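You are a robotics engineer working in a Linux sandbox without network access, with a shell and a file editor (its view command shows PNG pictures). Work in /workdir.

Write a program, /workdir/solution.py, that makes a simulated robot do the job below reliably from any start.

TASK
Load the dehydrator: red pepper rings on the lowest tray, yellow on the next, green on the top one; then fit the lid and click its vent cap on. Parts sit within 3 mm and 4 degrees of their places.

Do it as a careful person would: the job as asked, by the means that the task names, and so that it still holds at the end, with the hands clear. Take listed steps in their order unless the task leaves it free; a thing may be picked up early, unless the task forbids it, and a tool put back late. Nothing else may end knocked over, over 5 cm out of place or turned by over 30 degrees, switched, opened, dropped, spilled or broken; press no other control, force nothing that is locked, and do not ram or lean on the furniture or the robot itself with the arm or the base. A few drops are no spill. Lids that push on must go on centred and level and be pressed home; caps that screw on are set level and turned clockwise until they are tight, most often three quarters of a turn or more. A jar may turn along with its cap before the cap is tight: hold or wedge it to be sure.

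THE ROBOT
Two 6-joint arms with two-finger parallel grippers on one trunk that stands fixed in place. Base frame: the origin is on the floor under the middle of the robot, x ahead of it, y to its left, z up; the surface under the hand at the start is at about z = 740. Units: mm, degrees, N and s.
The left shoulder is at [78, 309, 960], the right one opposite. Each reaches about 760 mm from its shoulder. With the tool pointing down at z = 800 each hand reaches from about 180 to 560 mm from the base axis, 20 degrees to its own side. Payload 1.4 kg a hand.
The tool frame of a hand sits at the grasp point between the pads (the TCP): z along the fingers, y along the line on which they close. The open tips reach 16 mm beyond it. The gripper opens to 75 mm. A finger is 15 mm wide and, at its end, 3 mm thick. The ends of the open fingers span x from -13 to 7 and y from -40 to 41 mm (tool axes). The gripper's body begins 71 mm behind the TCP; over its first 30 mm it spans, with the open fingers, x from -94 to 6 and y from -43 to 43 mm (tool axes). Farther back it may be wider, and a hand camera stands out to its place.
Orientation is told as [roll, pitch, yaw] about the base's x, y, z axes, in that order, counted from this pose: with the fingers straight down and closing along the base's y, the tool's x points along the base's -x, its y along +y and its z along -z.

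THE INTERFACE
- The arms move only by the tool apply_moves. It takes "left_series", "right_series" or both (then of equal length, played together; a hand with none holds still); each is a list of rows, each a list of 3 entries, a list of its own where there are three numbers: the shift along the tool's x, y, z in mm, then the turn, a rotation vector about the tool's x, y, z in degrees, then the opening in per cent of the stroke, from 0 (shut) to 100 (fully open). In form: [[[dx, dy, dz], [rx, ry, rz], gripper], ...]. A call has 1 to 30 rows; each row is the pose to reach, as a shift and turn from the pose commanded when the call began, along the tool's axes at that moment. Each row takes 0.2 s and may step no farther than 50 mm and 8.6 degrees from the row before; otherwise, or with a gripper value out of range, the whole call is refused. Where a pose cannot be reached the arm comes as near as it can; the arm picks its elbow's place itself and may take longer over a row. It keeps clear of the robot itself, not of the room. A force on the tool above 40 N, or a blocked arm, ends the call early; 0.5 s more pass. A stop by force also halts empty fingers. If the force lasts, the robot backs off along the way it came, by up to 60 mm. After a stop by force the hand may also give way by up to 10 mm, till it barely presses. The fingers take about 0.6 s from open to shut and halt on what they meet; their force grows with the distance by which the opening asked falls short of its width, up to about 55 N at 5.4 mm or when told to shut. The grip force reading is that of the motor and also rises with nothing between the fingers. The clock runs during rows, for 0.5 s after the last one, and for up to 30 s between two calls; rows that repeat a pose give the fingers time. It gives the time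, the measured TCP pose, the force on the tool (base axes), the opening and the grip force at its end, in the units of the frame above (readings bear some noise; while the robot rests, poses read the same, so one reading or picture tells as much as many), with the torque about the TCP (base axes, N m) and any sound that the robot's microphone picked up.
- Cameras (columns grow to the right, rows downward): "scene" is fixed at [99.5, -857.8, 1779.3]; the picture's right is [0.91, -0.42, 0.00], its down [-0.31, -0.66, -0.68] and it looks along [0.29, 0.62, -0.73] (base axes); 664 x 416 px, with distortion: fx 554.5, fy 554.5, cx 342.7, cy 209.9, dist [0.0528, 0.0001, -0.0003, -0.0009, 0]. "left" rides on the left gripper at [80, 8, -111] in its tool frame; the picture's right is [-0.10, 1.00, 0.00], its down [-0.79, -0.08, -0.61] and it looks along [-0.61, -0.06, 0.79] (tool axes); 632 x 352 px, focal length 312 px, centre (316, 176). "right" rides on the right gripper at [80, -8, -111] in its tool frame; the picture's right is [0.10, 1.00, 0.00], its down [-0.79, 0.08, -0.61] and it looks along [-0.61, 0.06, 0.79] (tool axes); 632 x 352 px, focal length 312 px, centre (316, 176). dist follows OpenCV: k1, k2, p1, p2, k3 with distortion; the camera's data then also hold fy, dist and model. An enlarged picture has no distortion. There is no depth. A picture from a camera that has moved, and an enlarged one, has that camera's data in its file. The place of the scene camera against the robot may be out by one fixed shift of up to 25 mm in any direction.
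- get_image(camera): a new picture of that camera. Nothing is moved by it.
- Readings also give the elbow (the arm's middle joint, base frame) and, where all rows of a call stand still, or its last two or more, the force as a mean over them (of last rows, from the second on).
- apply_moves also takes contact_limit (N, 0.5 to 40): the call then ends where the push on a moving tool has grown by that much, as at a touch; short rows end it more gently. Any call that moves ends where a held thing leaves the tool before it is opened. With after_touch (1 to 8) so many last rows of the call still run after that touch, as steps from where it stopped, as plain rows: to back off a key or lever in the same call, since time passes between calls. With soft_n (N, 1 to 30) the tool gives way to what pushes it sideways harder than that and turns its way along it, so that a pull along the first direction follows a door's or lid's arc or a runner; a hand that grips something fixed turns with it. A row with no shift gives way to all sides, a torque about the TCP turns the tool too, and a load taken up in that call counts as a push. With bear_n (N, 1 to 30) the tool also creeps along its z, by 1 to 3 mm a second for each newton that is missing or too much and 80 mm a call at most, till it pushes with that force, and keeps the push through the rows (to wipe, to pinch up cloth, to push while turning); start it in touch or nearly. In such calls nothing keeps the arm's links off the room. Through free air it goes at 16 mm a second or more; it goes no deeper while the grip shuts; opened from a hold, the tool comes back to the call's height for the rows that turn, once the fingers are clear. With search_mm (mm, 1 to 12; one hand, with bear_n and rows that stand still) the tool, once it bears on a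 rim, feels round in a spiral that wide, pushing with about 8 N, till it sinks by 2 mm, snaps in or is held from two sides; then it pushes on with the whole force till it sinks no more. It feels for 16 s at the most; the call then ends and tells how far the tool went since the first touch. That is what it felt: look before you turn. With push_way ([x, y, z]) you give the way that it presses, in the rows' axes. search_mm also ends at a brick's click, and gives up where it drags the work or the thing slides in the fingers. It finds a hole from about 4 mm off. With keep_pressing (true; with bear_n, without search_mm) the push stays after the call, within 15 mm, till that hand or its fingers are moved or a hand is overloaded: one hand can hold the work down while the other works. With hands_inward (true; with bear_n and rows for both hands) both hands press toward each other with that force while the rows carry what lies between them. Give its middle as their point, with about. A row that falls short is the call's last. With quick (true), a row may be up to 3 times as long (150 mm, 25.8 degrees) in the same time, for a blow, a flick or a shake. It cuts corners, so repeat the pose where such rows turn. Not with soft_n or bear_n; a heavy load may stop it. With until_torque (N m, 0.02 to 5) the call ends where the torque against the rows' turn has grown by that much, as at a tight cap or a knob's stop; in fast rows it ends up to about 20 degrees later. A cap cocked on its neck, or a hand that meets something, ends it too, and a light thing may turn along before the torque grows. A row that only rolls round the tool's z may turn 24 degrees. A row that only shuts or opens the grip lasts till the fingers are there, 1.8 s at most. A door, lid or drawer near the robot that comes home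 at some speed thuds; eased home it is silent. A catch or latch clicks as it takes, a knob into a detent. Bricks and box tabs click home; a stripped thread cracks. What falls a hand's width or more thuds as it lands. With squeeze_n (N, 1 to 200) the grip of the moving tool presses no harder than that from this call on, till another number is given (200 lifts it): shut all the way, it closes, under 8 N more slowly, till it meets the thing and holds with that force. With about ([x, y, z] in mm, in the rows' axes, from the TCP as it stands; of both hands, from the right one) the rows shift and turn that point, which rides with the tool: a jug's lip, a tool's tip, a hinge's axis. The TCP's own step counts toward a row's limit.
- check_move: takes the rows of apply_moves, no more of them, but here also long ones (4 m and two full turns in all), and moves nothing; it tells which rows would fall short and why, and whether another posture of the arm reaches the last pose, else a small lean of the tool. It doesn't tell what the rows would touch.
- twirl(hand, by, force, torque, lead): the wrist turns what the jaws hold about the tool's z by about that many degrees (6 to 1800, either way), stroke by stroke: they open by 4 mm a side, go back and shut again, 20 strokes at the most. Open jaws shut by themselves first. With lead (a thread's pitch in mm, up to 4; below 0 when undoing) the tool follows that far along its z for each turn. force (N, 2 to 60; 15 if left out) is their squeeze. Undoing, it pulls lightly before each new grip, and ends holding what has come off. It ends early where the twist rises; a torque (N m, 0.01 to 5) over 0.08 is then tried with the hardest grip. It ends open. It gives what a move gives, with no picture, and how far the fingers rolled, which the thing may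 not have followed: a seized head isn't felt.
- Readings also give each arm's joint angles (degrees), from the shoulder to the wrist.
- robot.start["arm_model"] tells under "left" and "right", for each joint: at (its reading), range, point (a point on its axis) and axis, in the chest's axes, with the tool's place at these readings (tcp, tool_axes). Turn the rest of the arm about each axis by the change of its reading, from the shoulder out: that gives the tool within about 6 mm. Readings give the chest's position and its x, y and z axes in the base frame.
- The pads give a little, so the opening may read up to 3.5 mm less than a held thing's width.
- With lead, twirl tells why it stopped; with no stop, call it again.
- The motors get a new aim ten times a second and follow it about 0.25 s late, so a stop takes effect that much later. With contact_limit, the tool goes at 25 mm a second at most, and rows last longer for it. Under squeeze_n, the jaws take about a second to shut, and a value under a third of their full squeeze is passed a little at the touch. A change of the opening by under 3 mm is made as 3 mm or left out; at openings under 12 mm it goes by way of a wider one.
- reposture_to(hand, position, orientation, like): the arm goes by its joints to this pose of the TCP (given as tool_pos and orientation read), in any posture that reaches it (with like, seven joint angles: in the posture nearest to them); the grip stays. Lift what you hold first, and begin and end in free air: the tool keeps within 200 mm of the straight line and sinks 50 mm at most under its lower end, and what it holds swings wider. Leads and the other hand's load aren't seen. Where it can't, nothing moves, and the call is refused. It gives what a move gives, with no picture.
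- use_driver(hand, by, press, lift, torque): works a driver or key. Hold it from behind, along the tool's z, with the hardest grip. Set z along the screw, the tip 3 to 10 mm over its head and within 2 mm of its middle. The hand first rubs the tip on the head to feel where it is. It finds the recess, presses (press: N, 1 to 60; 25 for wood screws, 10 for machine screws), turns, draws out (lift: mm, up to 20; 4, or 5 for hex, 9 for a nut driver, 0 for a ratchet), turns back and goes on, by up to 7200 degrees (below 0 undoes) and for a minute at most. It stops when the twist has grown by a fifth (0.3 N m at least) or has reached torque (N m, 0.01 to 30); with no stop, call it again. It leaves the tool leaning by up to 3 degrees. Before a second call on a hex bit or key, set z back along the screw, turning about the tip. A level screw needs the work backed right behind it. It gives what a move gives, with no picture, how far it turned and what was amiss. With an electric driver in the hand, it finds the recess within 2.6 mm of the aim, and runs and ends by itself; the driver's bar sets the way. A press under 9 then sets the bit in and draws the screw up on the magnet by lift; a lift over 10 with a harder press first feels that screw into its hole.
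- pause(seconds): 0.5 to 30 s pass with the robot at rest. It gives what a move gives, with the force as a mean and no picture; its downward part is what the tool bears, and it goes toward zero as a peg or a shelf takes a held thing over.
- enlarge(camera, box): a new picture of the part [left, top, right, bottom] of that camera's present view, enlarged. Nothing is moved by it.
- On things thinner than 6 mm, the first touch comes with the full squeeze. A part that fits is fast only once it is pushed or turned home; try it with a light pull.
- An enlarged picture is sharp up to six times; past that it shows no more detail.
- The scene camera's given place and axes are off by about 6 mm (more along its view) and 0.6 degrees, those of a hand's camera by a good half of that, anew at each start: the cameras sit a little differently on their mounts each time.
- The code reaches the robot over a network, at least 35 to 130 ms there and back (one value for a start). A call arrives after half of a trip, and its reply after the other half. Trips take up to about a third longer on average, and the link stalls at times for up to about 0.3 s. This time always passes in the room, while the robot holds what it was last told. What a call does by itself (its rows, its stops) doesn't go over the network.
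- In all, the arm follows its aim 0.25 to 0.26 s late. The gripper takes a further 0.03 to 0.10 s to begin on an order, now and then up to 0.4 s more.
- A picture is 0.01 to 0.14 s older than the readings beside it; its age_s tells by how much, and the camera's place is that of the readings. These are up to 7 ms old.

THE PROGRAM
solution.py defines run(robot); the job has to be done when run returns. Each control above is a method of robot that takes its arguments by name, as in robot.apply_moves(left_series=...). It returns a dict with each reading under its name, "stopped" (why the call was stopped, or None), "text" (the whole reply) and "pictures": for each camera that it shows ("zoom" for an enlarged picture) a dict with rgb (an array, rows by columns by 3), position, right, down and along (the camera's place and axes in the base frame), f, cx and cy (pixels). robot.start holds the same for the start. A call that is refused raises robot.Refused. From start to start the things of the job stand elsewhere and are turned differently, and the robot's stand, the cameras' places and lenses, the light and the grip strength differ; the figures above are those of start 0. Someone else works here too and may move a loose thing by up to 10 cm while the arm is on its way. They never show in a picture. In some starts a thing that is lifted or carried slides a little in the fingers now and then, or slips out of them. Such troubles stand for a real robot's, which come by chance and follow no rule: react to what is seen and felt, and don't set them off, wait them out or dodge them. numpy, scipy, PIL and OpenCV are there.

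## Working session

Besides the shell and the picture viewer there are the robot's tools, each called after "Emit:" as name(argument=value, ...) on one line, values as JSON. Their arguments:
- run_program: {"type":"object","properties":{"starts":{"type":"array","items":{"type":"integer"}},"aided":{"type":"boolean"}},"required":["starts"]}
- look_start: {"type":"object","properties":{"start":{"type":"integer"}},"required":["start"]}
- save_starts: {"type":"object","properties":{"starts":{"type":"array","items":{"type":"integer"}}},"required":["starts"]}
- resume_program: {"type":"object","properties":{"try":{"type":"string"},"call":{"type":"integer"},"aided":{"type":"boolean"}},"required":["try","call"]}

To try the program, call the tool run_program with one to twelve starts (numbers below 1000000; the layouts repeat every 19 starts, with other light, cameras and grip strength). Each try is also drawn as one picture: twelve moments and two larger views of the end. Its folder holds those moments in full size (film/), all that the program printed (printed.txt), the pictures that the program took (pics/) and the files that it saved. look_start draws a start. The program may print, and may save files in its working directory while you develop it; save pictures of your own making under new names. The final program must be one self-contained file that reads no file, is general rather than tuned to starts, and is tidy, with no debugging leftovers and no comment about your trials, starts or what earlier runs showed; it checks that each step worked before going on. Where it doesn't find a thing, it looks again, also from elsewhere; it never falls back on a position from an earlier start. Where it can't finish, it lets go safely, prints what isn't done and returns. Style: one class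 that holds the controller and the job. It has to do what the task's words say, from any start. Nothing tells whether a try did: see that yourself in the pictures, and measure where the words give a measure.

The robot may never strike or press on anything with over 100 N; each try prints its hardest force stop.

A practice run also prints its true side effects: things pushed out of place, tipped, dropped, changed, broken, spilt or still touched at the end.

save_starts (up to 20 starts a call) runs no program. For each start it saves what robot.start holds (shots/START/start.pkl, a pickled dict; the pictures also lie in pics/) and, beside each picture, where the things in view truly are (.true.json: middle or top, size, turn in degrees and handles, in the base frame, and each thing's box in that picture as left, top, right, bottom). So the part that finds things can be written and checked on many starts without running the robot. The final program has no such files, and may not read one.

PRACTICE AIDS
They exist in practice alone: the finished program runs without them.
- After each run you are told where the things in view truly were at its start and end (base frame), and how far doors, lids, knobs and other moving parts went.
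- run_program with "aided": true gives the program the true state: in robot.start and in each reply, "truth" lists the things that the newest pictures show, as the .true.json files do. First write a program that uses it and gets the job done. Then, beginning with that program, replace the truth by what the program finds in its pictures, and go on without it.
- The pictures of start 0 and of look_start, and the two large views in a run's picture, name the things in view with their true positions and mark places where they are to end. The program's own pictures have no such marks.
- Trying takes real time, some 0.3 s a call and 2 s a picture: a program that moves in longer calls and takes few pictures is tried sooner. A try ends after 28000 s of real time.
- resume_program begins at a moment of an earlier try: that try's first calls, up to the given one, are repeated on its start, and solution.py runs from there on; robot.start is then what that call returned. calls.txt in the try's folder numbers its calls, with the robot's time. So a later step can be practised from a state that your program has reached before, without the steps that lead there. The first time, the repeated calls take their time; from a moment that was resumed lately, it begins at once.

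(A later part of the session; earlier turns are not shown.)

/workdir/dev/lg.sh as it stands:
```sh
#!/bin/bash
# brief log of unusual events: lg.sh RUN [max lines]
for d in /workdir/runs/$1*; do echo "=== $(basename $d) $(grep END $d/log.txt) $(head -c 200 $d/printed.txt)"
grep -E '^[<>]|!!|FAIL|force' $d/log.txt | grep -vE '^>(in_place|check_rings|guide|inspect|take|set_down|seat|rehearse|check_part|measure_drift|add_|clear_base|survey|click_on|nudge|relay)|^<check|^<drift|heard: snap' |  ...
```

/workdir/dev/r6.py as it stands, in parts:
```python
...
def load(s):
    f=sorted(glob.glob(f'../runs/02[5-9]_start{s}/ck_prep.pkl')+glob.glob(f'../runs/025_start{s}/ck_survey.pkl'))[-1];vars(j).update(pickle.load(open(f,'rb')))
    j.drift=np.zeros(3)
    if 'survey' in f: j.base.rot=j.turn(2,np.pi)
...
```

Emit:
run_program(starts=[0,3,5,6,4,9,10,11,12,13], aided=true)

```text
start 0: the program ran to its end; ended at 2154 s after 1138 calls; force stops 3, the hardest at 40 N; side effects: none; picture: runs/029_start0/film.png
truly, at the start (base frame, mm): dehydrator base middle [513.0, 168.0, 771.0], turned -90.0 degrees; drying tray middle [374.0, 406.0, 757.0], turned -4.0 degrees; red pepper ring middle [420.0, -213.0, 758.0], turned 95.0 degrees; red pepper ring middle [327.0, -104.0, 758.0], turned 25.0 degrees; red pepper ring middle [515.0, -211.0, 758.0], turned -164.0 degrees; red pepper ring middle [331.0, 30.0, 758.0], turned -35.0 degrees; drying tray middle [408.0, 646.0, 757.0], turned 7.0 degrees; yellow pepper ring middle [684.0, 164.0, 748.0], turned 42.0 degrees; yellow pepper ring middle [459.0, -300.0, 758.0], turned -155.0 degrees; yellow pepper ring middle [376.0, -375.0, 748.0], turned -81.0 degrees; yellow pepper ring middle [546.0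, -372.0, 748.0], turned -77.0 degrees; drying tray middle [619.0, 422.0, 757.0], turned 5.0 degrees; green pepper ring middle [683.0, 56.0, 748.0], turned -60.0 degrees; green pepper ring middle [333.0, -275.0, 758.0], turned 35.0 degrees; green pepper ring middle [413.0, -58.0, 758.0], turned 1.0 degrees; green pepper ring middle [500.0, -133.0, 758.0], turned 165.0 degrees
truly, at the end (base frame, mm): dehydrator base middle [513.0, 168.0, 771.0], turned -90.0 degrees; drying tray middle [513.0, 167.0, 812.0], turned -40.0 degrees; red pepper ring middle [552.0, 205.0, 807.0], turned -179.0 degrees; red pepper ring middle [475.0, 207.0, 807.0], turned 90.0 degrees; red pepper ring middle [552.0, 129.0, 807.0], turned -2.0 degrees; red pepper ring middle [476.0, 128.0, 807.0], turned 0.0 degrees; drying tray middle [513.0, 167.0, 839.0], turned -60.0 degrees; yellow pepper ring middle [552.0, 128.0, 834.0], turned 90.0 degrees; yellow pepper ring middle [475.0, 129.0, 834.0], turned -89.0 degrees; yellow pepper ring middle [474.0, 207.0, 834.0], turned -1.0 degrees; yellow pepper ring middle [552.0, 206.0, 834.0], turned -92.0 degrees; drying tray middle [513.0, 168.0, 866.0], turned -20.0 degrees; green pepper ring middle [474.0, 129.0, 861.0], turned -1.0 degrees; green pepper ring middle [552.0, 207.0, 861.0], turned 89.0 degrees; green pepper ring middle [474.0, 206.0, 861.0], turned 0.0 degrees; green pepper ring middle [551.0, 130.0, 861.0], turned 180.0 degrees

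start 3: the program ran to its end; ended at 1479 s after 837 calls; force stops 0; side effects: none; picture: runs/029_start3/film.png
truly, at the start (base frame, mm): dehydrator base middle [463.0, 318.0, 771.0], turned -90.0 degrees; drying tray middle [333.0, 542.0, 757.0], turned 2.0 degrees; red pepper ring middle [375.0, -50.0, 758.0], turned 10.0 degrees; red pepper ring middle [334.0, 32.0, 758.0], turned -80.0 degrees; red pepper ring middle [278.0, -242.0, 748.0], turned -157.0 degrees; red pepper ring middle [341.0, 121.0, 758.0], turned -136.0 degrees; drying tray middle [327.0, 813.0, 757.0], turned 87.0 degrees; yellow pepper ring middle [640.0, 239.0, 748.0], turned -147.0 degrees; yellow pepper ring middle [414.0, -199.0, 755.0], turned -148.0 degrees; yellow pepper ring middle [288.0, -48.0, 758.0], turned 36.0 degrees; yellow pepper ring middle [494.0, -150.0, 758.0], turned -175.0 degrees; drying tray middle [576.0, 608.0, 757.0], turned 12.0 degrees; green pepper ring middle [498.0, 31.0, 758.0], turned -98.0 degrees; green pepper ring middle [666.0, -178.0, 748.0], turned 41.0 degrees; green pepper ring middle [518.0, 154.0, 755.0], turned -107.0 degrees; green pepper ring middle [420.0, 150.0, 758.0], turned 99.0 degrees
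truly, at the end (base frame, mm): dehydrator base middle [463.0, 318.0, 771.0], turned -90.0 degrees; drying tray middle [462.0, 318.0, 812.0], turned -42.0 degrees; red pepper ring middle [423.0, 359.0, 807.0], turned 89.0 degrees; red pepper ring middle [502.0, 357.0, 807.0], turned 0.0 degrees; red pepper ring middle [498.0, 278.0, 807.0], turned -92.0 degrees; red pepper ring middle [421.0, 280.0, 807.0], turned -94.0 degrees; drying tray middle [463.0, 318.0, 839.0], turned 29.0 degrees; yellow pepper ring middle [423.0, 280.0, 834.0], turned 180.0 degrees; yellow pepper ring middle [501.0, 358.0, 834.0], turned 0.0 degrees; yellow pepper ring middle [422.0, 358.0, 834.0], turned 87.0 degrees; yellow pepper ring middle [501.0, 278.0, 834.0], turned -179.0 degrees; drying tray middle [462.0, 318.0, 866.0], turned -20.0 degrees; green pepper ring middle [501.0, 357.0, 861.0], turned 0.0 degrees; green pepper ring middle [424.0, 279.0, 861.0], turned 92.0 degrees; green pepper ring middle [501.0, 280.0, 861.0], turned -179.0 degrees; green pepper ring middle [425.0, 356.0, 861.0], turned 89.0 degrees

start 5: the program ran to its end; ended at 1423 s after 794 calls; force stops 0; side effects: none; picture: runs/029_start5/film.png
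truly, at the start (base frame, mm): dehydrator base middle [467.0, 219.0, 771.0], turned -93.0 degrees; drying tray middle [334.0, 455.0, 757.0], turned 5.0 degrees; red pepper ring middle [279.0, -282.0, 755.0], turned -66.0 degrees; red pepper ring middle [272.0, -52.0, 758.0], turned 20.0 degrees; red pepper ring middle [470.0, -156.0, 758.0], turned -73.0 degrees; red pepper ring middle [284.0, 46.0, 758.0], turned -119.0 degrees; drying tray middle [358.0, 696.0, 757.0], turned 7.0 degrees; yellow pepper ring middle [408.0, 65.0, 758.0], turned 174.0 degrees; yellow pepper ring middle [575.0, -262.0, 748.0], turned -175.0 degrees; yellow pepper ring middle [267.0, -136.0, 758.0], turned 33.0 degrees; yellow pepper ring middle [360.0, -247.0, 758.0], turned -104.0 degrees; drying tray middle [580.0, 519.0, 757.0], turned 4.0 degrees; green pepper ring middle [638.0, 124.0, 748.0], turned -126.0 degrees; green pepper ring middle [398.0, -340.0, 748.0], turned -98.0 degrees; green pepper ring middle [491.0, 61.0, 756.0], turned 110.0 degrees; green pepper ring middle [462.0, -30.0, 758.0], turned -166.0 degrees
truly, at the end (base frame, mm): dehydrator base middle [467.0, 219.0, 771.0], turned -93.0 degrees; drying tray middle [467.0, 219.0, 812.0], turned -33.0 degrees; red pepper ring middle [431.0, 259.0, 807.0], turned 89.0 degrees; red pepper ring middle [509.0, 256.0, 807.0], turned -2.0 degrees; red pepper ring middle [427.0, 182.0, 807.0], turned -94.0 degrees; drying tray middle [468.0, 219.0, 839.0], turned -53.0 degrees; yellow pepper ring middle [431.0, 259.0, 834.0], turned 178.0 degrees; yellow pepper ring middle [509.0, 257.0, 834.0], turned -92.0 degrees; yellow pepper ring middle [427.0, 182.0, 834.0], turned 87.0 degrees; yellow pepper ring middle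 [504.0, 179.0, 834.0], turned -93.0 degrees; drying tray middle [467.0, 220.0, 866.0], turned -33.0 degrees; green pepper ring middle [430.0, 260.0, 861.0], turned 176.0 degrees; green pepper ring middle [508.0, 257.0, 861.0], turned 86.0 degrees; green pepper ring middle [427.0, 184.0, 861.0], turned -92.0 degrees; green pepper ring middle [504.0, 179.0, 861.0], turned 178.0 degrees; dehydrator lid middle [466.0, 219.0, 895.0], turned 54.0 degrees
Stopped: row 9 steps farther than a row can; nothing moved. Not done: click the vent cap on.

start 6: the program ran to its end; ended at 1774 s after 957 calls; force stops 0; side effects: none; picture: runs/029_start6/film.png
truly, at the start (base frame, mm): dehydrator base middle [509.0, 362.0, 771.0], turned -89.0 degrees; drying tray middle [393.0, 613.0, 757.0], turned 0.0 degrees; red pepper ring middle [635.0, 190.0, 748.0], turned -65.0 degrees; red pepper ring middle [345.0, 95.0, 758.0], turned 23.0 degrees; red pepper ring middle [427.0, -183.0, 748.0], turned 82.0 degrees; red pepper ring middle [345.0, 181.0, 758.0], turned 53.0 degrees; drying tray middle [408.0, 846.0, 757.0], turned 7.0 degrees; yellow pepper ring middle [534.0, 138.0, 758.0], turned 65.0 degrees; yellow pepper ring middle [430.0, -77.0, 758.0], turned 25.0 degrees; yellow pepper ring middle [401.0, 4.0, 758.0], turned 98.0 degrees; yellow pepper ring middle [517.0, -78.0, 758.0], turned 40.0 degrees; drying tray middle [626.0, 630.0, 757.0], turned 14.0 degrees; green pepper ring middle [640.0, -166.0, 748.0], turned 50.0 degrees; green pepper ring middle [351.0, -144.0, 754.0], turned -12.0 degrees; green pepper ring middle [668.0, 345.0, 748.0], turned -29.0 degrees; green pepper ring middle [433.0, 96.0, 758.0], turned 64.0 degrees
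truly, at the end (base frame, mm): dehydrator base middle [532.0, 417.0, 771.0], turned -89.0 degrees; drying tray middle [533.0, 416.0, 812.0], turned -29.0 degrees; red pepper ring middle [571.0, 378.0, 807.0], turned -89.0 degrees; red pepper ring middle [494.0, 454.0, 807.0], turned 92.0 degrees; drying tray middle [531.0, 417.0, 839.0], turned -29.0 degrees; yellow pepper ring middle [491.0, 454.0, 834.0], turned 91.0 degrees; yellow pepper ring middle [571.0, 379.0, 834.0], turned 92.0 degrees; yellow pepper ring middle [494.0, 378.0, 834.0], turned -179.0 degrees; yellow pepper ring middle [568.0, 455.0, 834.0], turned 92.0 degrees; drying tray middle [531.0, 416.0, 866.0], turned -9.0 degrees; green pepper ring middle [571.0, 378.0, 861.0], turned 91.0 degrees; green pepper ring middle [569.0, 455.0, 861.0], turned 91.0 degrees; green pepper ring middle [491.0, 453.0, 861.0], turned -89.0 degrees; green pepper ring middle [494.0, 376.0, 861.0], turned 90.0 degrees; dehydrator lid middle [532.0, 415.0, 895.0], turned 21.0 degrees; vent cap middle [532.0, 415.0, 912.0], turned -179.0 degrees

start 4: the program ran to its end; ended at 1232 s after 722 calls; force stops 0; side effects: none; picture: runs/029_start4/film.png
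truly, at the start (base frame, mm): dehydrator base middle [454.0, 262.0, 771.0], turned -95.0 degrees; drying tray middle [275.0, 519.0, 757.0], turned 5.0 degrees; red pepper ring middle [355.0, -89.0, 758.0], turned -171.0 degrees; red pepper ring middle [230.0, -15.0, 758.0], turned 24.0 degrees; red pepper ring middle [561.0, 88.0, 748.0], turned -54.0 degrees; red pepper ring middle [228.0, 71.0, 758.0], turned 54.0 degrees; drying tray middle [396.0, 772.0, 757.0], turned 94.0 degrees; yellow pepper ring middle [316.0, 71.0, 758.0], turned 83.0 degrees; yellow pepper ring middle [272.0, -189.0, 758.0], turned -46.0 degrees; yellow pepper ring middle [273.0, -94.0, 758.0], turned 81.0 degrees; yellow pepper ring middle [428.0, -129.0, 758.0], turned -77.0 degrees; drying tray middle [499.0, 500.0, 757.0], turned -1.0 degrees; green pepper ring middle [442.0, -19.0, 758.0], turned -151.0 degrees; green pepper ring middle [322.0, -290.0, 748.0], turned -13.0 degrees; green pepper ring middle [402.0, 73.0, 758.0], turned 79.0 degrees; green pepper ring middle [318.0, -12.0, 758.0], turned 66.0 degrees
truly, at the end (base frame, mm): dehydrator base middle [454.0, 262.0, 771.0], turned -95.0 degrees; drying tray middle [455.0, 263.0, 812.0], turned -54.0 degrees; red pepper ring middle [419.0, 304.0, 807.0], turned -96.0 degrees; red pepper ring middle [414.0, 228.0, 807.0], turned 88.0 degrees; red pepper ring middle [490.0, 220.0, 807.0], turned -94.0 degrees; red pepper ring middle [496.0, 297.0, 807.0], turned -6.0 degrees; drying tray middle [454.0, 262.0, 866.0], turned 35.0 degrees; yellow pepper ring middle [420.0, 304.0, 834.0], turned 84.0 degrees; yellow pepper ring middle [490.0, 220.0, 834.0], turned -4.0 degrees; yellow pepper ring middle [414.0, 228.0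, 834.0], turned 176.0 degrees; yellow pepper ring middle [496.0, 298.0, 834.0], turned -5.0 degrees; drying tray middle [455.0, 263.0, 839.0], turned -25.0 degrees; green pepper ring middle [490.0, 220.0, 861.0], turned 176.0 degrees; green pepper ring middle [497.0, 298.0, 861.0], turned 86.0 degrees; green pepper ring middle [419.0, 304.0, 861.0], turned 84.0 degrees; green pepper ring middle [413.0, 226.0, 861.0], turned 86.0 degrees

start 9: the program ran to its end; ended at 1626 s after 920 calls; force stops 0; side effects: none; picture: runs/029_start9/film.png
truly, at the start (base frame, mm): dehydrator base middle [460.0, 206.0, 771.0], turned 1.0 degrees; drying tray middle [271.0, 435.0, 757.0], turned 1.0 degrees; red pepper ring middle [330.0, -145.0, 758.0], turned 9.0 degrees; red pepper ring middle [244.0, -58.0, 758.0], turned 23.0 degrees; red pepper ring middle [409.0, -335.0, 748.0], turned -48.0 degrees; red pepper ring middle [410.0, 21.0, 758.0], turned -177.0 degrees; drying tray middle [376.0, 724.0, 757.0], turned -93.0 degrees; yellow pepper ring middle [332.0, 26.0, 758.0], turned 81.0 degrees; yellow pepper ring middle [289.0, -233.0, 758.0], turned -85.0 degrees; yellow pepper ring middle [242.0, -142.0, 758.0], turned 35.0 degrees; yellow pepper ring middle [429.0, -155.0, 758.0], turned 124.0 degrees; drying tray middle [503.0, 445.0, 757.0], turned 1.0 degrees; green pepper ring middle [566.0, 43.0, 748.0], turned 161.0 degrees; green pepper ring middle [308.0, -331.0, 748.0], turned 135.0 degrees; green pepper ring middle [424.0, -65.0, 758.0], turned 89.0 degrees; green pepper ring middle [333.0, -57.0, 758.0], turned 64.0 degrees
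truly, at the end (base frame, mm): dehydrator base middle [460.0, 206.0, 771.0], turned 1.0 degrees; drying tray middle [460.0, 207.0, 812.0], turned -38.0 degrees; red pepper ring middle [497.0, 246.0, 807.0], turned 90.0 degrees; red pepper ring middle [418.0, 243.0, 807.0], turned 96.0 degrees; red pepper ring middle [502.0, 166.0, 807.0], turned 91.0 degrees; red pepper ring middle [421.0, 167.0, 807.0], turned -179.0 degrees; drying tray middle [459.0, 208.0, 866.0], turned -148.0 degrees; yellow pepper ring middle [420.0, 244.0, 834.0], turned 90.0 degrees; yellow pepper ring middle [422.0, 168.0, 834.0], turned -89.0 degrees; yellow pepper ring middle [500.0, 169.0, 834.0], turned 91.0 degrees; yellow pepper ring middle [499.0, 246.0, 834.0], turned -179.0 degrees; drying tray middle [460.0, 206.0, 839.0], turned -29.0 degrees; green pepper ring middle [496.0, 248.0, 861.0], turned -178.0 degrees; green pepper ring middle [422.0, 168.0, 861.0], turned -177.0 degrees; green pepper ring middle [499.0, 169.0, 861.0], turned 91.0 degrees; green pepper ring middle [419.0, 245.0, 861.0], turned 90.0 degrees

start 10: the program ran to its end; ended at 1442 s after 811 calls; force stops 0; side effects: none; picture: runs/029_start10/film.png
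truly, at the start (base frame, mm): dehydrator base middle [441.0, 212.0, 771.0], turned -82.0 degrees; drying tray middle [343.0, 463.0, 757.0], turned 0.0 degrees; red pepper ring middle [602.0, -291.0, 748.0], turned -5.0 degrees; red pepper ring middle [289.0, -64.0, 758.0], turned 23.0 degrees; red pepper ring middle [410.0, -335.0, 748.0], turned -91.0 degrees; red pepper ring middle [289.0, 22.0, 758.0], turned 53.0 degrees; drying tray middle [358.0, 696.0, 757.0], turned 7.0 degrees; yellow pepper ring middle [376.0, 21.0, 758.0], turned 82.0 degrees; yellow pepper ring middle [375.0, -235.0, 758.0], turned 26.0 degrees; yellow pepper ring middle [394.0, -150.0, 758.0], turned 151.0 degrees; yellow pepper ring middle [491.0, -249.0, 758.0], turned 117.0 degrees; drying tray middle [576.0, 480.0, 757.0], turned 14.0 degrees; green pepper ring middle [461.0, 29.0, 758.0], turned 60.0 degrees; green pepper ring middle [475.0, -94.0, 758.0], turned -104.0 degrees; green pepper ring middle [628.0, 83.0, 748.0], turned -37.0 degrees; green pepper ring middle [398.0, -59.0, 758.0], turned 161.0 degrees
truly, at the end (base frame, mm): dehydrator base middle [441.0, 212.0, 771.0], turned -82.0 degrees; drying tray middle [441.0, 212.0, 812.0], turned -42.0 degrees; red pepper ring middle [486.0, 180.0, 807.0], turned 99.0 degrees; red pepper ring middle [398.0, 244.0, 807.0], turned 99.0 degrees; red pepper ring middle [475.0, 255.0, 807.0], turned -82.0 degrees; red pepper ring middle [409.0, 168.0, 807.0], turned 99.0 degrees; drying tray middle [441.0, 212.0, 839.0], turned -53.0 degrees; yellow pepper ring middle [397.0, 245.0, 834.0], turned 96.0 degrees; yellow pepper ring middle [474.0, 256.0, 834.0], turned 97.0 degrees; yellow pepper ring middle [484.0, 180.0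, 834.0], turned -173.0 degrees; yellow pepper ring middle [408.0, 169.0, 834.0], turned -172.0 degrees; drying tray middle [440.0, 213.0, 866.0], turned -22.0 degrees; green pepper ring middle [397.0, 246.0, 861.0], turned 97.0 degrees; green pepper ring middle [473.0, 257.0, 861.0], turned -83.0 degrees; green pepper ring middle [407.0, 169.0, 861.0], turned -82.0 degrees; green pepper ring middle [484.0, 180.0, 861.0], turned -171.0 degrees

start 11: the program ran to its end; ended at 1398 s after 802 calls; force stops 0; side effects: none; picture: runs/029_start11/film.png
truly, at the start (base frame, mm): dehydrator base middle [463.0, 218.0, 771.0], turned -90.0 degrees; drying tray middle [339.0, 442.0, 757.0], turned 0.0 degrees; red pepper ring middle [431.0, -51.0, 758.0], turned 121.0 degrees; red pepper ring middle [343.0, -55.0, 758.0], turned 23.0 degrees; red pepper ring middle [349.0, -135.0, 758.0], turned 5.0 degrees; red pepper ring middle [404.0, 35.0, 758.0], turned 63.0 degrees; drying tray middle [385.0, 694.0, 757.0], turned 4.0 degrees; yellow pepper ring middle [646.0, 88.0, 748.0], turned 100.0 degrees; yellow pepper ring middle [458.0, -258.0, 758.0], turned 75.0 degrees; yellow pepper ring middle [312.0, -334.0, 748.0], turned -123.0 degrees; yellow pepper ring middle [638.0, -307.0, 748.0], turned -179.0 degrees; drying tray middle [576.0, 480.0, 757.0], turned 14.0 degrees; green pepper ring middle [425.0, -152.0, 758.0], turned -59.0 degrees; green pepper ring middle [341.0, -226.0, 758.0], turned 32.0 degrees; green pepper ring middle [502.0, 56.0, 758.0], turned 121.0 degrees; green pepper ring middle [513.0, -148.0, 758.0], turned 51.0 degrees
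truly, at the end (base frame, mm): dehydrator base middle [463.0, 218.0, 771.0], turned -90.0 degrees; drying tray middle [463.0, 219.0, 812.0], turned -40.0 degrees; red pepper ring middle [502.0, 257.0, 807.0], turned 179.0 degrees; red pepper ring middle [424.0, 257.0, 807.0], turned 90.0 degrees; red pepper ring middle [502.0, 179.0, 807.0], turned 0.0 degrees; red pepper ring middle [425.0, 179.0, 807.0], turned 91.0 degrees; drying tray middle [463.0, 218.0, 839.0], turned -60.0 degrees; yellow pepper ring middle [501.0, 257.0, 834.0], turned 90.0 degrees; yellow pepper ring middle [424.0, 178.0, 834.0], turned -180.0 degrees; yellow pepper ring middle [425.0, 257.0, 834.0], turned -90.0 degrees; yellow pepper ring middle [502.0, 179.0, 834.0], turned 180.0 degrees; drying tray middle [463.0, 218.0, 866.0], turned -20.0 degrees; green pepper ring middle [501.0, 257.0, 861.0], turned -1.0 degrees; green pepper ring middle [424.0, 179.0, 861.0], turned 0.0 degrees; green pepper ring middle [502.0, 179.0, 861.0], turned 91.0 degrees; green pepper ring middle [423.0, 256.0, 861.0], turned 91.0 degrees

start 12: the program ran to its end; ended at 1437 s after 803 calls; force stops 0; side effects: none; picture: runs/029_start12/film.png
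truly, at the start (base frame, mm): dehydrator base middle [463.0, 268.0, 771.0], turned -90.0 degrees; drying tray middle [329.0, 498.0, 757.0], turned 0.0 degrees; red pepper ring middle [389.0, -110.0, 758.0], turned 149.0 degrees; red pepper ring middle [282.0, -29.0, 758.0], turned 26.0 degrees; red pepper ring middle [489.0, -115.0, 758.0], turned 172.0 degrees; red pepper ring middle [279.0, 57.0, 758.0], turned 56.0 degrees; drying tray middle [352.0, 735.0, 757.0], turned 5.0 degrees; yellow pepper ring middle [377.0, 102.0, 758.0], turned 91.0 degrees; yellow pepper ring middle [376.0, -196.0, 758.0], turned 28.0 degrees; yellow pepper ring middle [285.0, -113.0, 758.0], turned 38.0 degrees; yellow pepper ring middle [490.0, -227.0, 758.0], turned -79.0 degrees; drying tray middle [565.0, 499.0, 757.0], turned 4.0 degrees; green pepper ring middle [633.0, 176.0, 748.0], turned -84.0 degrees; green pepper ring middle [344.0, -268.0, 753.0], turned 151.0 degrees; green pepper ring middle [502.0, 105.0, 755.0], turned 54.0 degrees; green pepper ring middle [371.0, -23.0, 758.0], turned 67.0 degrees
truly, at the end (base frame, mm): dehydrator base middle [463.0, 268.0, 771.0], turned -90.0 degrees; drying tray middle [464.0, 268.0, 812.0], turned -40.0 degrees; red pepper ring middle [503.0, 228.0, 807.0], turned 90.0 degrees; red pepper ring middle [502.0, 307.0, 807.0], turned -180.0 degrees; drying tray middle [463.0, 268.0, 839.0], turned -50.0 degrees; yellow pepper ring middle [503.0, 227.0, 834.0], turned 89.0 degrees; yellow pepper ring middle [502.0, 306.0, 834.0], turned 90.0 degrees; yellow pepper ring middle [424.0, 306.0, 834.0], turned 90.0 degrees; yellow pepper ring middle [425.0, 229.0, 834.0], turned 1.0 degrees; drying tray middle [464.0, 268.0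, 866.0], turned -20.0 degrees; green pepper ring middle [503.0, 307.0, 861.0], turned -90.0 degrees; green pepper ring middle [344.0, -268.0, 753.0], turned 151.0 degrees; green pepper ring middle [502.0, 105.0, 755.0], turned 54.0 degrees; green pepper ring middle [425.0, 306.0, 861.0], turned 89.0 degrees; dehydrator lid middle [682.0, -75.0, 759.0], turned -83.0 degrees; vent cap middle [286.0, 276.0, 749.0], turned -28.0 degrees
Stopped: the green rings could not all be laid. Not done: lay the green rings; fit the lid; click the vent cap on.

start 13: the program ran to its end; ended at 1338 s after 762 calls; force stops 0; side effects: none; picture: runs/029_start13/film.png
truly, at the start (base frame, mm): dehydrator base middle [413.0, 268.0, 771.0], turned -90.0 degrees; drying tray middle [303.0, 510.0, 757.0], turned 4.0 degrees; red pepper ring middle [322.0, -78.0, 758.0], turned 8.0 degrees; red pepper ring middle [435.0, 17.0, 758.0], turned -87.0 degrees; red pepper ring middle [466.0, -81.0, 755.0], turned -165.0 degrees; red pepper ring middle [444.0, 98.0, 758.0], turned -110.0 degrees; drying tray middle [308.0, 746.0, 757.0], turned 7.0 degrees; yellow pepper ring middle [586.0, 228.0, 748.0], turned 22.0 degrees; yellow pepper ring middle [374.0, -284.0, 748.0], turned -155.0 degrees; yellow pepper ring middle [255.0, -148.0, 758.0], turned 83.0 degrees; yellow pepper ring middle [498.0, -238.0, 748.0], turned 113.0 degrees; drying tray middle [623.0, 638.0, 757.0], turned -179.0 degrees; green pepper ring middle [540.0, 69.0, 748.0], turned 162.0 degrees; green pepper ring middle [246.0, -265.0, 748.0], turned -133.0 degrees; green pepper ring middle [329.0, 93.0, 758.0], turned -175.0 degrees; green pepper ring middle [307.0, 15.0, 758.0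], turned -20.0 degrees
truly, at the end (base frame, mm): dehydrator base middle [413.0, 268.0, 771.0], turned -90.0 degrees; drying tray middle [414.0, 269.0, 812.0], turned -40.0 degrees; red pepper ring middle [374.0, 229.0, 807.0], turned 90.0 degrees; red pepper ring middle [453.0, 229.0, 807.0], turned -89.0 degrees; red pepper ring middle [453.0, 307.0, 807.0], turned -91.0 degrees; red pepper ring middle [374.0, 306.0, 807.0], turned -92.0 degrees; drying tray middle [414.0, 268.0, 839.0], turned -50.0 degrees; yellow pepper ring middle [375.0, 307.0, 834.0], turned 90.0 degrees; yellow pepper ring middle [375.0, 230.0, 834.0], turned -90.0 degrees; yellow pepper ring middle [453.0, 229.0, 834.0], turned 90.0 degrees; yellow pepper ring middle [452.0, 308.0, 834.0], turned -90.0 degrees; drying tray middle [413.0, 268.0, 866.0], turned 140.0 degrees; green pepper ring middle [451.0, 308.0, 861.0], turned -179.0 degrees; green pepper ring middle [374.0, 229.0, 861.0], turned 0.0 degrees; green pepper ring middle [452.0, 229.0, 861.0], turned -179.0 degrees; green pepper ring middle [375.0, 307.0, 861.0], turned -1.0 degrees
```

```bash
/workdir/dev/lg.sh 029
```

```text
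=== 029_start0 END 1138 2153.8 160.459899685 
>drag 119 green [676.2  61.3 757.6] yaw 30.6 lean 1.1 cost 12.7 tilt 35
   refit v50 green [676.2  61.3 757.6] yaw 30.6 lean 1.1 d [ 4.9 -2.4 -0. ] m 0.27 s 0.92 FAIL | true [683.  56. 756.] -61.0 0
  !! STOPPED 122 apply_moves stopped in row 8 (left hand): the force on the tool passed its limit at 40 N (the readings are from after the stop); the 
    mv 123 l dq [ 0. -2. -5.  7.  0.  0.] err [ 0.    2.66  4.16  3.22 -0.05 -0.02] xyz [-31.5  14.7 -59.9] FAIL
>drag 127 green [674.9  60.6 755.7] yaw 29.6 lean 1.0 cost 14.6 tilt 35
  !! STOPPED 130 apply_moves stopped in row 9 (left hand): the force on the tool passed its limit at 40 N (the readings are from after the stop); the 
    mv 131 l dq [-0.   3.2 -4.7  1.2  0.3 -0.1] err [-0.11  0.94  4.67 -1.63  0.37 -0.39] xyz [-14.7   6.9 -36.3] FAIL
   refit v54 green [680.2  57.4 757.2] yaw 31.0 lean 0.9 d [3.8 6.1 0.6] m 0.27 s 0.74 FAIL | true [682.  58. 756.] -60.0 0
>drag 135 green [669.7  64.6 755.8] yaw 30.4 lean 0.9 cost 14.1 tilt 35
>drag 154 yellow [682.4 167.7 759.9] yaw -47.7 lean 1.2 cost 14.9 tilt 30
<inspect FAILED
  !! STOPPED 285 apply_moves stopped in row 10 (left hand): the force on the tool passed its limit at 40 N (the readings are from after the stop); the
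    mv 286 l dq [-0.2  5.  -4.9  1.  -0.9 -0.9] err [ 0.16  0.83  1.2  -0.1   0.18 -1.05] xyz [ -1.6   6.8 -15.7] FAIL
<take FAILED
=== 029_start10 END 811 1442.1 120.909391376 
=== 029_start11 END 802 1397.8 98.144709659 
   refit v53 red [423.  262.7 852. ] yaw 91.2 lean 29.9 d [ 0.2 -0.1  1.2] m 0.35 s 0.77 FAIL | true [423. 255. 854.] 90.0 1
=== 029_start12 END 803 1437.3 137.678186385 Stopped: the green rings could not all be laid. Not done: lay the green rings; fit the lid; click the vent cap on.
<in_place FAILED
<in_place FAILED
>set_aside 428 left
<in_place FAILED
   refit v293 green [503.5  98.2 757.9] yaw -37.6 lean 14.9 d [-7.4 -5.3 -2.1] m 0.29 s 1.00 FAIL | true [502. 105. 763.] 54.0 16
<take FAILED
   refit v296 green [502.8  96.6 758. ] yaw -38.2 lean 14.9 d [-6.6 -3.1 -2. ] m 0.31 s 1.00 FAIL | true [502. 105. 763.] 54.0 16
<take FAILED
   refit v299 green [502.9  96.8 758. ] yaw -37.8 lean 14.6 d [-6.5 -3.6 -1.9] m 0.37 s 1.00 FAIL | true [502. 105. 763.] 54.0 16
<take FAILED
   refit v302 green [503.1  97.1 758.5] yaw -37.8 lean 14.7 d [-6.7 -3.5 -1.2] m 0.33 s 1.00 FAIL | true [502. 105. 763.] 54.0 16
<take FAILED
   refit v305 green [503.   97.3 758.2] yaw -37.7 lean 14.7 d [-6.5 -4.6 -2. ] m 0.34 s 1.00 FAIL | true [502. 105. 763.] 54.0 16
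<take FAILED
=== 029_start13 END 762 1337.5 90.738699215 
  !! STOPPED 447 apply_moves stopped in row 11 (left hand): the held thing left the tool; the commanded pose is now the measured one
    mv 448 l dq [  9.9 -48.8  91.  -43.5  -0.2   0.5] err [ -2.22   9.89 -16.71   8.67   0.1   -0.45] xyz [53.2 23.5 -5.9] FAIL
<set_down FAILED
>set_aside 449 left
   refit v301 lid [343.  -19.7 818.4] yaw 32.7 lean 2.5 d [ 2.   0.  -0.1] m 0.34 s 0.72 FAIL 
=== 029_start3 END 837 1478.8 125.886780116 
   refit v160 tray [478.5 312.9 856.1] yaw -60.2 lean 0.0 d [-1.6  7.5 -1.4] m 0.33 s 0.05 FAIL | true [457. 321. 853.] -42.0 15
<guide FAILED
>set_aside 353 left
=== 029_start4 END 722 1231.6 102.589401298 
   refit v221 green [424.2 306.3 872.5] yaw -4.6 lean 0.3 d [-1.5 -1.3 -0. ] m 0.35 s 1.00 FAIL | true [419. 304. 869.] 84.0 0
   refit v237 green [418.8 226.2 872.2] yaw -4.8 lean 0.9 d [-1.4  1.3 -0. ] m 0.36 s 1.00 FAIL | true [413. 226. 869.] 86.0 0
=== 029_start5 END 794 1422.5 131.501647534 Stopped: row 9 steps farther than a row can; nothing moved. Not done: click the vent cap on.
   refit v84 red [ 492.5 -157.2  758.6] yaw 18.7 lean 3.3 d [-4.1  5.2  0.7] m 0.28 s 1.00 FAIL | true [ 470. -156.  766.] -73.0 0
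<take FAILED
   refit v87 red [ 487.6 -150.   767.2] yaw 18.5 lean 2.3 d [-0.8 -1.7  3.4] m 0.34 s 1.00 FAIL | true [ 470. -156.  766.] -73.0 0
<take FAILED
   refit v90 red [ 494.8 -157.6  759. ] yaw 13.6 lean 3.9 d [-6.8  2.7 -0.7] m 0.30 s 1.00 FAIL | true [ 470. -156.  766.] -73.0 0
<take FAILED
<in_place FAILED
   refit v185 yellow [443.1 188.1 879.6] yaw 87.5 lean 29.5 d [-0.5 -0.4  1.1] m 0.34 s 0.74 FAIL | true [424. 180. 878.] 86.0 1
=== 029_start6 END 957 1773.5 168.187919097 
>drag 100 green [678.8 342.3 755.4] yaw -30.0 lean 1.6 cost 20.8 tilt 20
   refit v55 base [518.2 360.3 802. ] yaw -179.5 lean 0.0 d [-1.3  6.7 -0.3] m 0.18 s 0.74 FAIL | true [532. 417. 802.] -89.0 0
   refit v57 base [518.2 360.3 802. ] yaw -179.5 lean 0.0 d [ 1.8  6.2 -0.3] m 0.17 s 0.75 FAIL | true [532. 417. 802.] -89.0 0
   refit v58 base [518.2 360.3 802. ] yaw -179.5 lean 0.0 d [2.1 6.  0.7] m 0.18 s 0.76 FAIL | true [532. 417. 802.] -89.0 0
<rehearse FAILED
   refit v59 base [518.2 360.3 802. ] yaw -179.5 lean 0.0 d [-0.2  3.6 -0.1] m 0.16 s 0.88 FAIL | true [532. 417. 802.] -89.0 0
   refit v243 yellow [574.2 451.2 842.6] yaw 1.7 lean 0.0 d [-0.4  0.2  0. ] m 0.28 s 0.93 FAIL | true [568. 456. 842.] 92.0 0
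<in_place FAILED
   refit v301 green [505.3 453.9 909.3] yaw 91.9 lean 29.8 d [-1.  -0.5  1.4] m 0.37 s 0.73 FAIL | true [492. 455. 906.] -89.0 1
=== 029_start9 END 920 1626.1 119.408340642 
<in_place FAILED
   refit v204 yellow [ 440.8 -161.6  767.6] yaw 34.2 lean 1.0 d [ 1.  -9.  -2.2] m 0.36 s 1.00 FAIL | true [ 429. -155.  766.] 124.0 0
<take FAILED
   refit v377 cap [284.9 128.3 757.9] yaw 2.4 lean 1.0 d [-3.6 -5.1  2.2] m 0.16 s 1.00 FAIL 
<take FAILED
<inspect FAILED
```

```bash
cd /workdir/dev; cat > ev.py <<'E'
# ev.py RUN [v]: last true errors against the base; with v: changes of things on the stack
import pickle,glob,sys,numpy as np
for R in sorted(glob.glob(f'/workdir/runs/{sys.argv[1]}*')):
    last={};base=None;big=[]
    for f in sorted(glob.glob(R+'/v*.pkl')):
        d=pickle.load(open(f,'rb'))
        for t in d['truth'] or []:
            if 'base' in t['name']: base=t
        if base is None: continue
        a=np.radians(base['yaw']);M=np.array([[np.cos(a),-np.sin(a)],[np.sin(a),np.cos(a)]])
        for t in d['truth'] or []:
            c=np.array(t['centre']);p=(c-base['centre'])[:2]@M;n=t['name'].split()[0] if 'ring' in t['name'] else t['name'].split()[-1]
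            if np.hypot(*p)>90 or c[2]<790 or n=='base': continue
            if 'ring' in t['name']:
                z=dict(red=807,yellow=834,green=861)[n];k=(n,*np.sign(p).astype(int).tolist());e=p-38.9*np.sign(p);y=(t['yaw']-base['yaw']+45)%90-45
                if abs(c[2]-z)>1.5 and (k not in last or last[k][3]==0): continue
            else:
                k=(n,int(round((c[2]-812)/27)) if n=='tray' else 0);e=p;y=(t['yaw']-base['yaw']+5)%10-5 if n=='tray' else 0;z=812+27*k[1] if n=='tray' else dict(lid=895,cap=912)[n]
                if abs(c[2]-z)>1.5 and not (k in last and abs(c[2]-z)<14 and not d['arm'].held): continue
            s=(round(np.hypot(*e),1),y,c[2]-z,any(x.placed and np.linalg.norm(x.pos[:2]-d['stack'][0].pos[:2]-M@p)<9 and x.kind==n for x in d['things']),t['tilt'])
            if k in last and last[k][3] and (abs(s[0]-last[k][0])>1.4 or abs(s[1]-last[k][1])>1 or s[2]!=last[k][2]): big.append(f"   {f[-8:-4]} {d['tag']} {k} {last[k][0]}mm {last[k][1]:.0f}d -> {s[0]}mm {s[1]:.0f}d z{s[2]:.0f} tilt{s[4]}")
            last[k]=s
    w=lambda n:[v for k,v in last.items() if k[0]==n]
    print(R[-11:],' '.join('%s[%d] %.1f/%.0f'%(n,len(w(n)),max(v[0] for v in w(n)),max(abs(v[1]) for v in w(n))) for n in ('tray','red','yellow','green','lid','cap') if w(n)))
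    if 'v' in sys.argv: print('\n'.join(big[:int(sys.argv[3])]))
E
python3 ev.py 029 v 8
```

```text
/029_start0 tray[3] 1.0/0 red[4] 2.2/2 yellow[4] 1.1/2 green[4] 1.3/1
   v334 measure_drift ('tray', 2) 3.0mm 0d -> 1.0mm 0d z0 tilt0
029_start10 tray[3] 1.4/1 red[4] 1.5/1 yellow[4] 1.4/2 green[4] 1.5/1

029_start11 tray[3] 1.0/0 red[4] 0.9/1 yellow[4] 1.1/0 green[4] 1.4/1
   v217 nudge ('yellow', 1, 1) 1.4mm 1d -> 0.1mm 0d z2 tilt4
   v218 nudge ('yellow', 1, 1) 0.1mm 0d -> 0.1mm 0d z0 tilt1
   v235 measure_drift ('tray', 2) 2.0mm 0d -> 0.0mm 0d z0 tilt0
029_start12 tray[3] 1.0/0 red[4] 1.9/0 yellow[4] 2.4/1 green[2] 1.3/1
   v169 measure_drift ('tray', 1) 2.2mm 0d -> 0.0mm 0d z0 tilt0
029_start13 tray[3] 1.4/0 red[4] 1.1/2 yellow[4] 1.3/0 green[4] 1.4/1

/029_start3 tray[3] 1.0/2 red[4] 4.1/4 yellow[4] 2.4/3 green[4] 1.3/2
   v159 take ('red', -1, -1) 1.1mm 0d -> 5.1mm -1d z11 tilt15
   v159 take ('red', -1, 1) 1.6mm 1d -> 5.8mm 1d z30 tilt15
   v159 take ('red', 1, 1) 0.1mm 0d -> 9.1mm -2d z37 tilt15
   v159 take ('red', 1, -1) 0.9mm -2d -> 6.4mm -4d z19 tilt15
   v159 take ('yellow', -1, -1) 0.9mm -2d -> 11.3mm -3d z10 tilt15
   v161 set_down ('red', -1, -1) 5.1mm -1d -> 2.4mm -1d z0 tilt0
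   v161 set_down ('red', -1, 1) 5.8mm 1d -> 0.1mm 0d z0 tilt0
   v161 set_down ('red', 1, 1) 9.1mm -2d -> 4.1mm -2d z0 tilt0
/029_start4 tray[3] 1.4/1 red[4] 2.5/3 yellow[4] 2.5/1 green[4] 1.3/1

/029_start5 tray[3] 1.0/0 red[4] 1.2/2 yellow[4] 1.6/1 green[4] 2.0/1

/029_start6 tray[3] 1.4/0 red[4] 2.0/1 yellow[4] 2.7/1 green[4] 2.6/1 lid[1] 2.0/0

/029_start9 tray[3] 2.2/1 red[4] 3.0/5 yellow[4] 1.6/1 green[4] 3.3/2
   v156 measure_drift ('red', -1, 1) 1.6mm 1d -> 2.7mm 5d z0 tilt0
```

```bash
cd /workdir/runs; grep -B22 -A12 "refit v160" 029_start3/log.txt | cut -c1-165; echo; echo ==== 9; grep -B18 -A2 "refit v156" 029_start9/log.txt | cut -c1-165; echo === 11;  grep -B10 -A8 "refit v217" 029_start11/log.txt | cut -c1-165
```

```text
   refit v149 yellow [440.2 351.5 855. ] yaw 90.6 lean 0.5 d [ 0.1 -0.1 -0.1] m 0.54 s 0.81  | true [425. 356. 854.] 89.0 2
   refit v149 yellow [440.3 351.5 854.9] yaw 90.7 lean 0.4 d [-0.7  0.1  1.3] m 0.56 s 0.81  | true [425. 356. 854.] 89.0 2
   refit v150 tray [479.3 312.5 855.9] yaw -60.1 lean 0.4 d [-0.   0.2  0.5] m 0.81 s 0.44  | true [464. 318. 856.] 30.0 0
   refit v151 yellow [439.7 351.7 844.4] yaw 89.7 lean 0.3 d [-0.   0.1  0.1] m 0.61 s 0.81  | true [425. 356. 843.] 88.0 2
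   settle 0 moves [-0.4  0.2 -0.4] [-0.2  0.2 -0.3]
   grip 334 63.7 -> 63.8 0.0
>check_rings 335 yellow
   refit v152 tray [479.2 313.5 855.4] yaw -60.0 lean 0.1 d [-0.   1.  -0.5] m 0.92 s 0.75  | true [464. 318. 856.] 30.0 0
   refit v152 yellow [439.1 351.6 843.9] yaw 87.9 lean 0.6 d [-0.6 -1.1 -0. ] m 0.71 s 1.00  | true [424. 356. 842.] 88.0 0
>in_place 337 yellow [439.1 351.6 843.9] yaw 87.9 lean 0.6 yellow [440.1 352.5 841.3] yaw 180.0 lean 0.0
   refit v153 tray [478.5 312.9 856.1] yaw -60.0 lean 0.2 d [-0.8 -0.6  0.6] m 0.90 s 0.67  | true [464. 318. 856.] 30.0 0
   refit v154 yellow [439.4 351.7 842. ] yaw 87.6 lean 0.0 d [1.  0.6 0. ] m 0.57 s 1.00  | true [424. 356. 842.] 88.0 0
<check_rings empty 3
>inspect 340 left yellow [656.7 233.5 756. ] yaw 33.1 lean 0.6
>take 342 left yellow [657.3 233.8 756. ] yaw 33.5 lean 0.5 cost 8.7 tilt 35
   refit v156 yellow [658.1 230.6 758.3] yaw 32.8 lean 0.1 d [ 0.8 -3.2  2.2] m 0.88 s 1.00  | true [640. 239. 756.] -147.0 0
   refit v157 yellow [658.3 234.8 757.6] yaw 33.3 lean 0.3 d [ 0.2  4.2 -0.6] m 0.90 s 1.00  | true [640. 239. 756.] -147.0 0
   settle 0 moves [-0.2 -0.8  0.7] [-0. -0.  0.]
   grip 348 0 -> 49.3 7.6
   refit v158 yellow [658.2 234.2 797.4] yaw 34.1 lean 0.3 d [ 0.4 -0.7 -1.1] m 0.74 s 0.71  | true [639. 240. 797.] -146.0 0
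   refit v159 yellow [560.6 251.3 916.8] yaw -1.0 lean 12.1 d [ 2.9 -0.7 -0.4] m 0.82 s 0.76  | true [543. 253. 920.] 177.0 12
>guide 352 left yellow [517.1 274.1 842. ] yaw -0.0 lean 0.0 
   refit v160 tray [478.5 312.9 856.1] yaw -60.2 lean 0.0 d [-1.6  7.5 -1.4] m 0.33 s 0.05 FAIL | true [457. 321. 853.] -42.0 15
<guide FAILED
>set_aside 353 left
>set_down 353 left yellow [410.  45. 766.] yaw -36.1 lean 0.0
   refit v161 yellow [404.5  47.3 803.4] yaw -37.0 lean 1.8 d [-1.1  1.5  0.8] m 0.91 s 0.71  | true [386.  59. 804.] 143.0 2
   grip 358 61.3 -> 61.4 0.0
>check_rings 359 yellow
   refit v162 tray [476.8 312.1 855.7] yaw -61.3 lean 0.2 d [-1.7 -0.8 -0.3] m 0.93 s 0.74  | true [461. 319. 856.] 29.0 0
   refit v162 yellow [437.2 352.  841.6] yaw 86.9 lean 0.2 d [-0.5  1.2  0. ] m 0.72 s 1.00  | true [421. 359. 842.] 87.0 0
<check_rings empty 3
>inspect 361 left yellow [410.   45.  765.7] yaw -36.0 lean 0.4
>take 363 left yellow [406.1  48.4 765.6] yaw -35.8 lean 1.7 cost 3.0 tilt 5
   refit v164 yellow [405.1  47.  767.1] yaw -36.8 lean 0.6 d [-1.  -1.4  1.5] m 0.84 s 1.00  | true [391.  56. 766.] 143.0 0

==== 9
   refit v149 tray [475.  200.9 828. ] yaw -39.2 lean 0.1 d [-0.3  0.1 -0.3] m 0.91 s 0.31  | true [461. 205. 829.] -38.0 0
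   settle 3 moves [ 1.1 -0.2  2.6] [-0.1  0.1 -0.1]
>measure_drift 318
   refit v150 tray [473.7 201.5 828.5] yaw -39.3 lean 0.0 d [-1.3  0.6  0.4] m 0.93 s 0.37  | true [461. 205. 829.] -38.0 0
<drift tray [ 0.5  -1.26] [ 1. -1.]
>nudge 321 left 
   refit v151 tray [474.2 200.1 828.9] yaw -39.4 lean 0.1 d [-0.8 -0.9  0.8] m 0.89 s 0.34  | true [461. 205. 829.] -38.0 0
   refit v152 tray [475.3 202.  829.1] yaw -39.1 lean 0.1 d [1.1 1.9 0.2] m 0.90 s 0.32  | true [461. 205. 829.] -38.0 0
   settle 3 moves [0.1 0.2 0.7] [1.4 0.5 2.5]
   refit v153 tray [475.2 201.8 828.5] yaw -39.1 lean 0.1 d [-0.1 -0.2 -0.6] m 0.92 s 0.32  | true [461. 205. 829.] -38.0 0
   settle 1 moves [0.2 0.1 1.4] [1.2 0.5 2.2]
   refit v154 tray [475.1 201.7 828.3] yaw -39.0 lean 0.1 d [-0.1 -0.1 -0.2] m 0.89 s 0.32  | true [461. 205. 829.] -38.0 0
   settle 2 moves [ 0.1 -0.   1.5] [0.9 0.5 1.1]
   refit v155 tray [475.3 201.6 828.3] yaw -39.0 lean 0.1 d [ 0.2 -0.1 -0. ] m 0.92 s 0.32  | true [461. 205. 829.] -38.0 0
   settle 0 moves [-0.   0.   1.5] [0.9 0.5 1.1]
   grip 335 0 -> 33.8 7.3
   grip 336 56.0 -> 55.9 0.1
>measure_drift 337
   refit v156 tray [473.  202.7 828.6] yaw -38.8 lean 0.1 d [-2.3  1.1  0.3] m 0.95 s 0.37  | true [460. 207. 829.] -38.0 0
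<drift tray [-0.19 -0.13] [0. 1.]
CHECKPOINT 2_add_rings call 340 time 618.5
=== 11
   refit v212 yellow [494.2 184.9 842.2] yaw -87.6 lean 0.0 d [ 2.4 -1.2  0. ] m 0.52 s 1.00  | true [503. 180. 842.] -179.0 0
<check_rings empty 0
>measure_drift 470
   refit v213 tray [452.9 226.4 855.3] yaw -58.9 lean 0.1 d [-0.8  3.  -1. ] m 0.92 s 0.41  | true [463. 218. 856.] -60.0 0
<drift tray [-0.41  1.32] [0. 0.]
>nudge 473 left 
   refit v214 tray [452.8 225.2 855.7] yaw -59.4 lean 0.1 d [-1.   1.7 -0.5] m 0.91 s 0.33  | true [463. 218. 856.] -60.0 0
   refit v215 tray [452.5 224.2 855.6] yaw -59.3 lean 0.1 d [-0.2 -0.9 -0.2] m 0.89 s 0.31  | true [463. 218. 856.] -60.0 0
   refit v216 tray [452.7 225.3 855.8] yaw -59.2 lean 0.1 d [0.1 1.1 0.2] m 0.87 s 0.30  | true [463. 218. 856.] -60.0 0
   settle 3 moves [ 0.4 -0.3  1.7] [-0.  -0.3 -2.3]
   refit v217 tray [452.2 225.4 855.4] yaw -59.0 lean 0.1 d [-0.5  0.1 -0.4] m 0.87 s 0.30  | true [463. 218. 856.] -60.0 0
   settle 3 moves [ 1.6 -0.5  1.6] [-0.2 -0.3 -3.2]
   refit v218 tray [452.1 225.3 855.1] yaw -59.1 lean 0.0 d [-0.1 -0.1 -0.3] m 0.87 s 0.30  | true [463. 218. 856.] -60.0 0
   settle 3 moves [ 1.2 -1.1  2.2] [-0.2  0.2 -2.1]
>measure_drift 491
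   refit v219 tray [452.8 225.9 855.2] yaw -59.0 lean 0.1 d [0.7 0.6 0.1] m 0.92 s 0.39  | true [463. 218. 856.] -60.0 0
<drift tray [-0.51  0.86] [0. 0.]
CHECKPOINT 3_add_rings call 494 time 877.0
>add_part 494 tray
```

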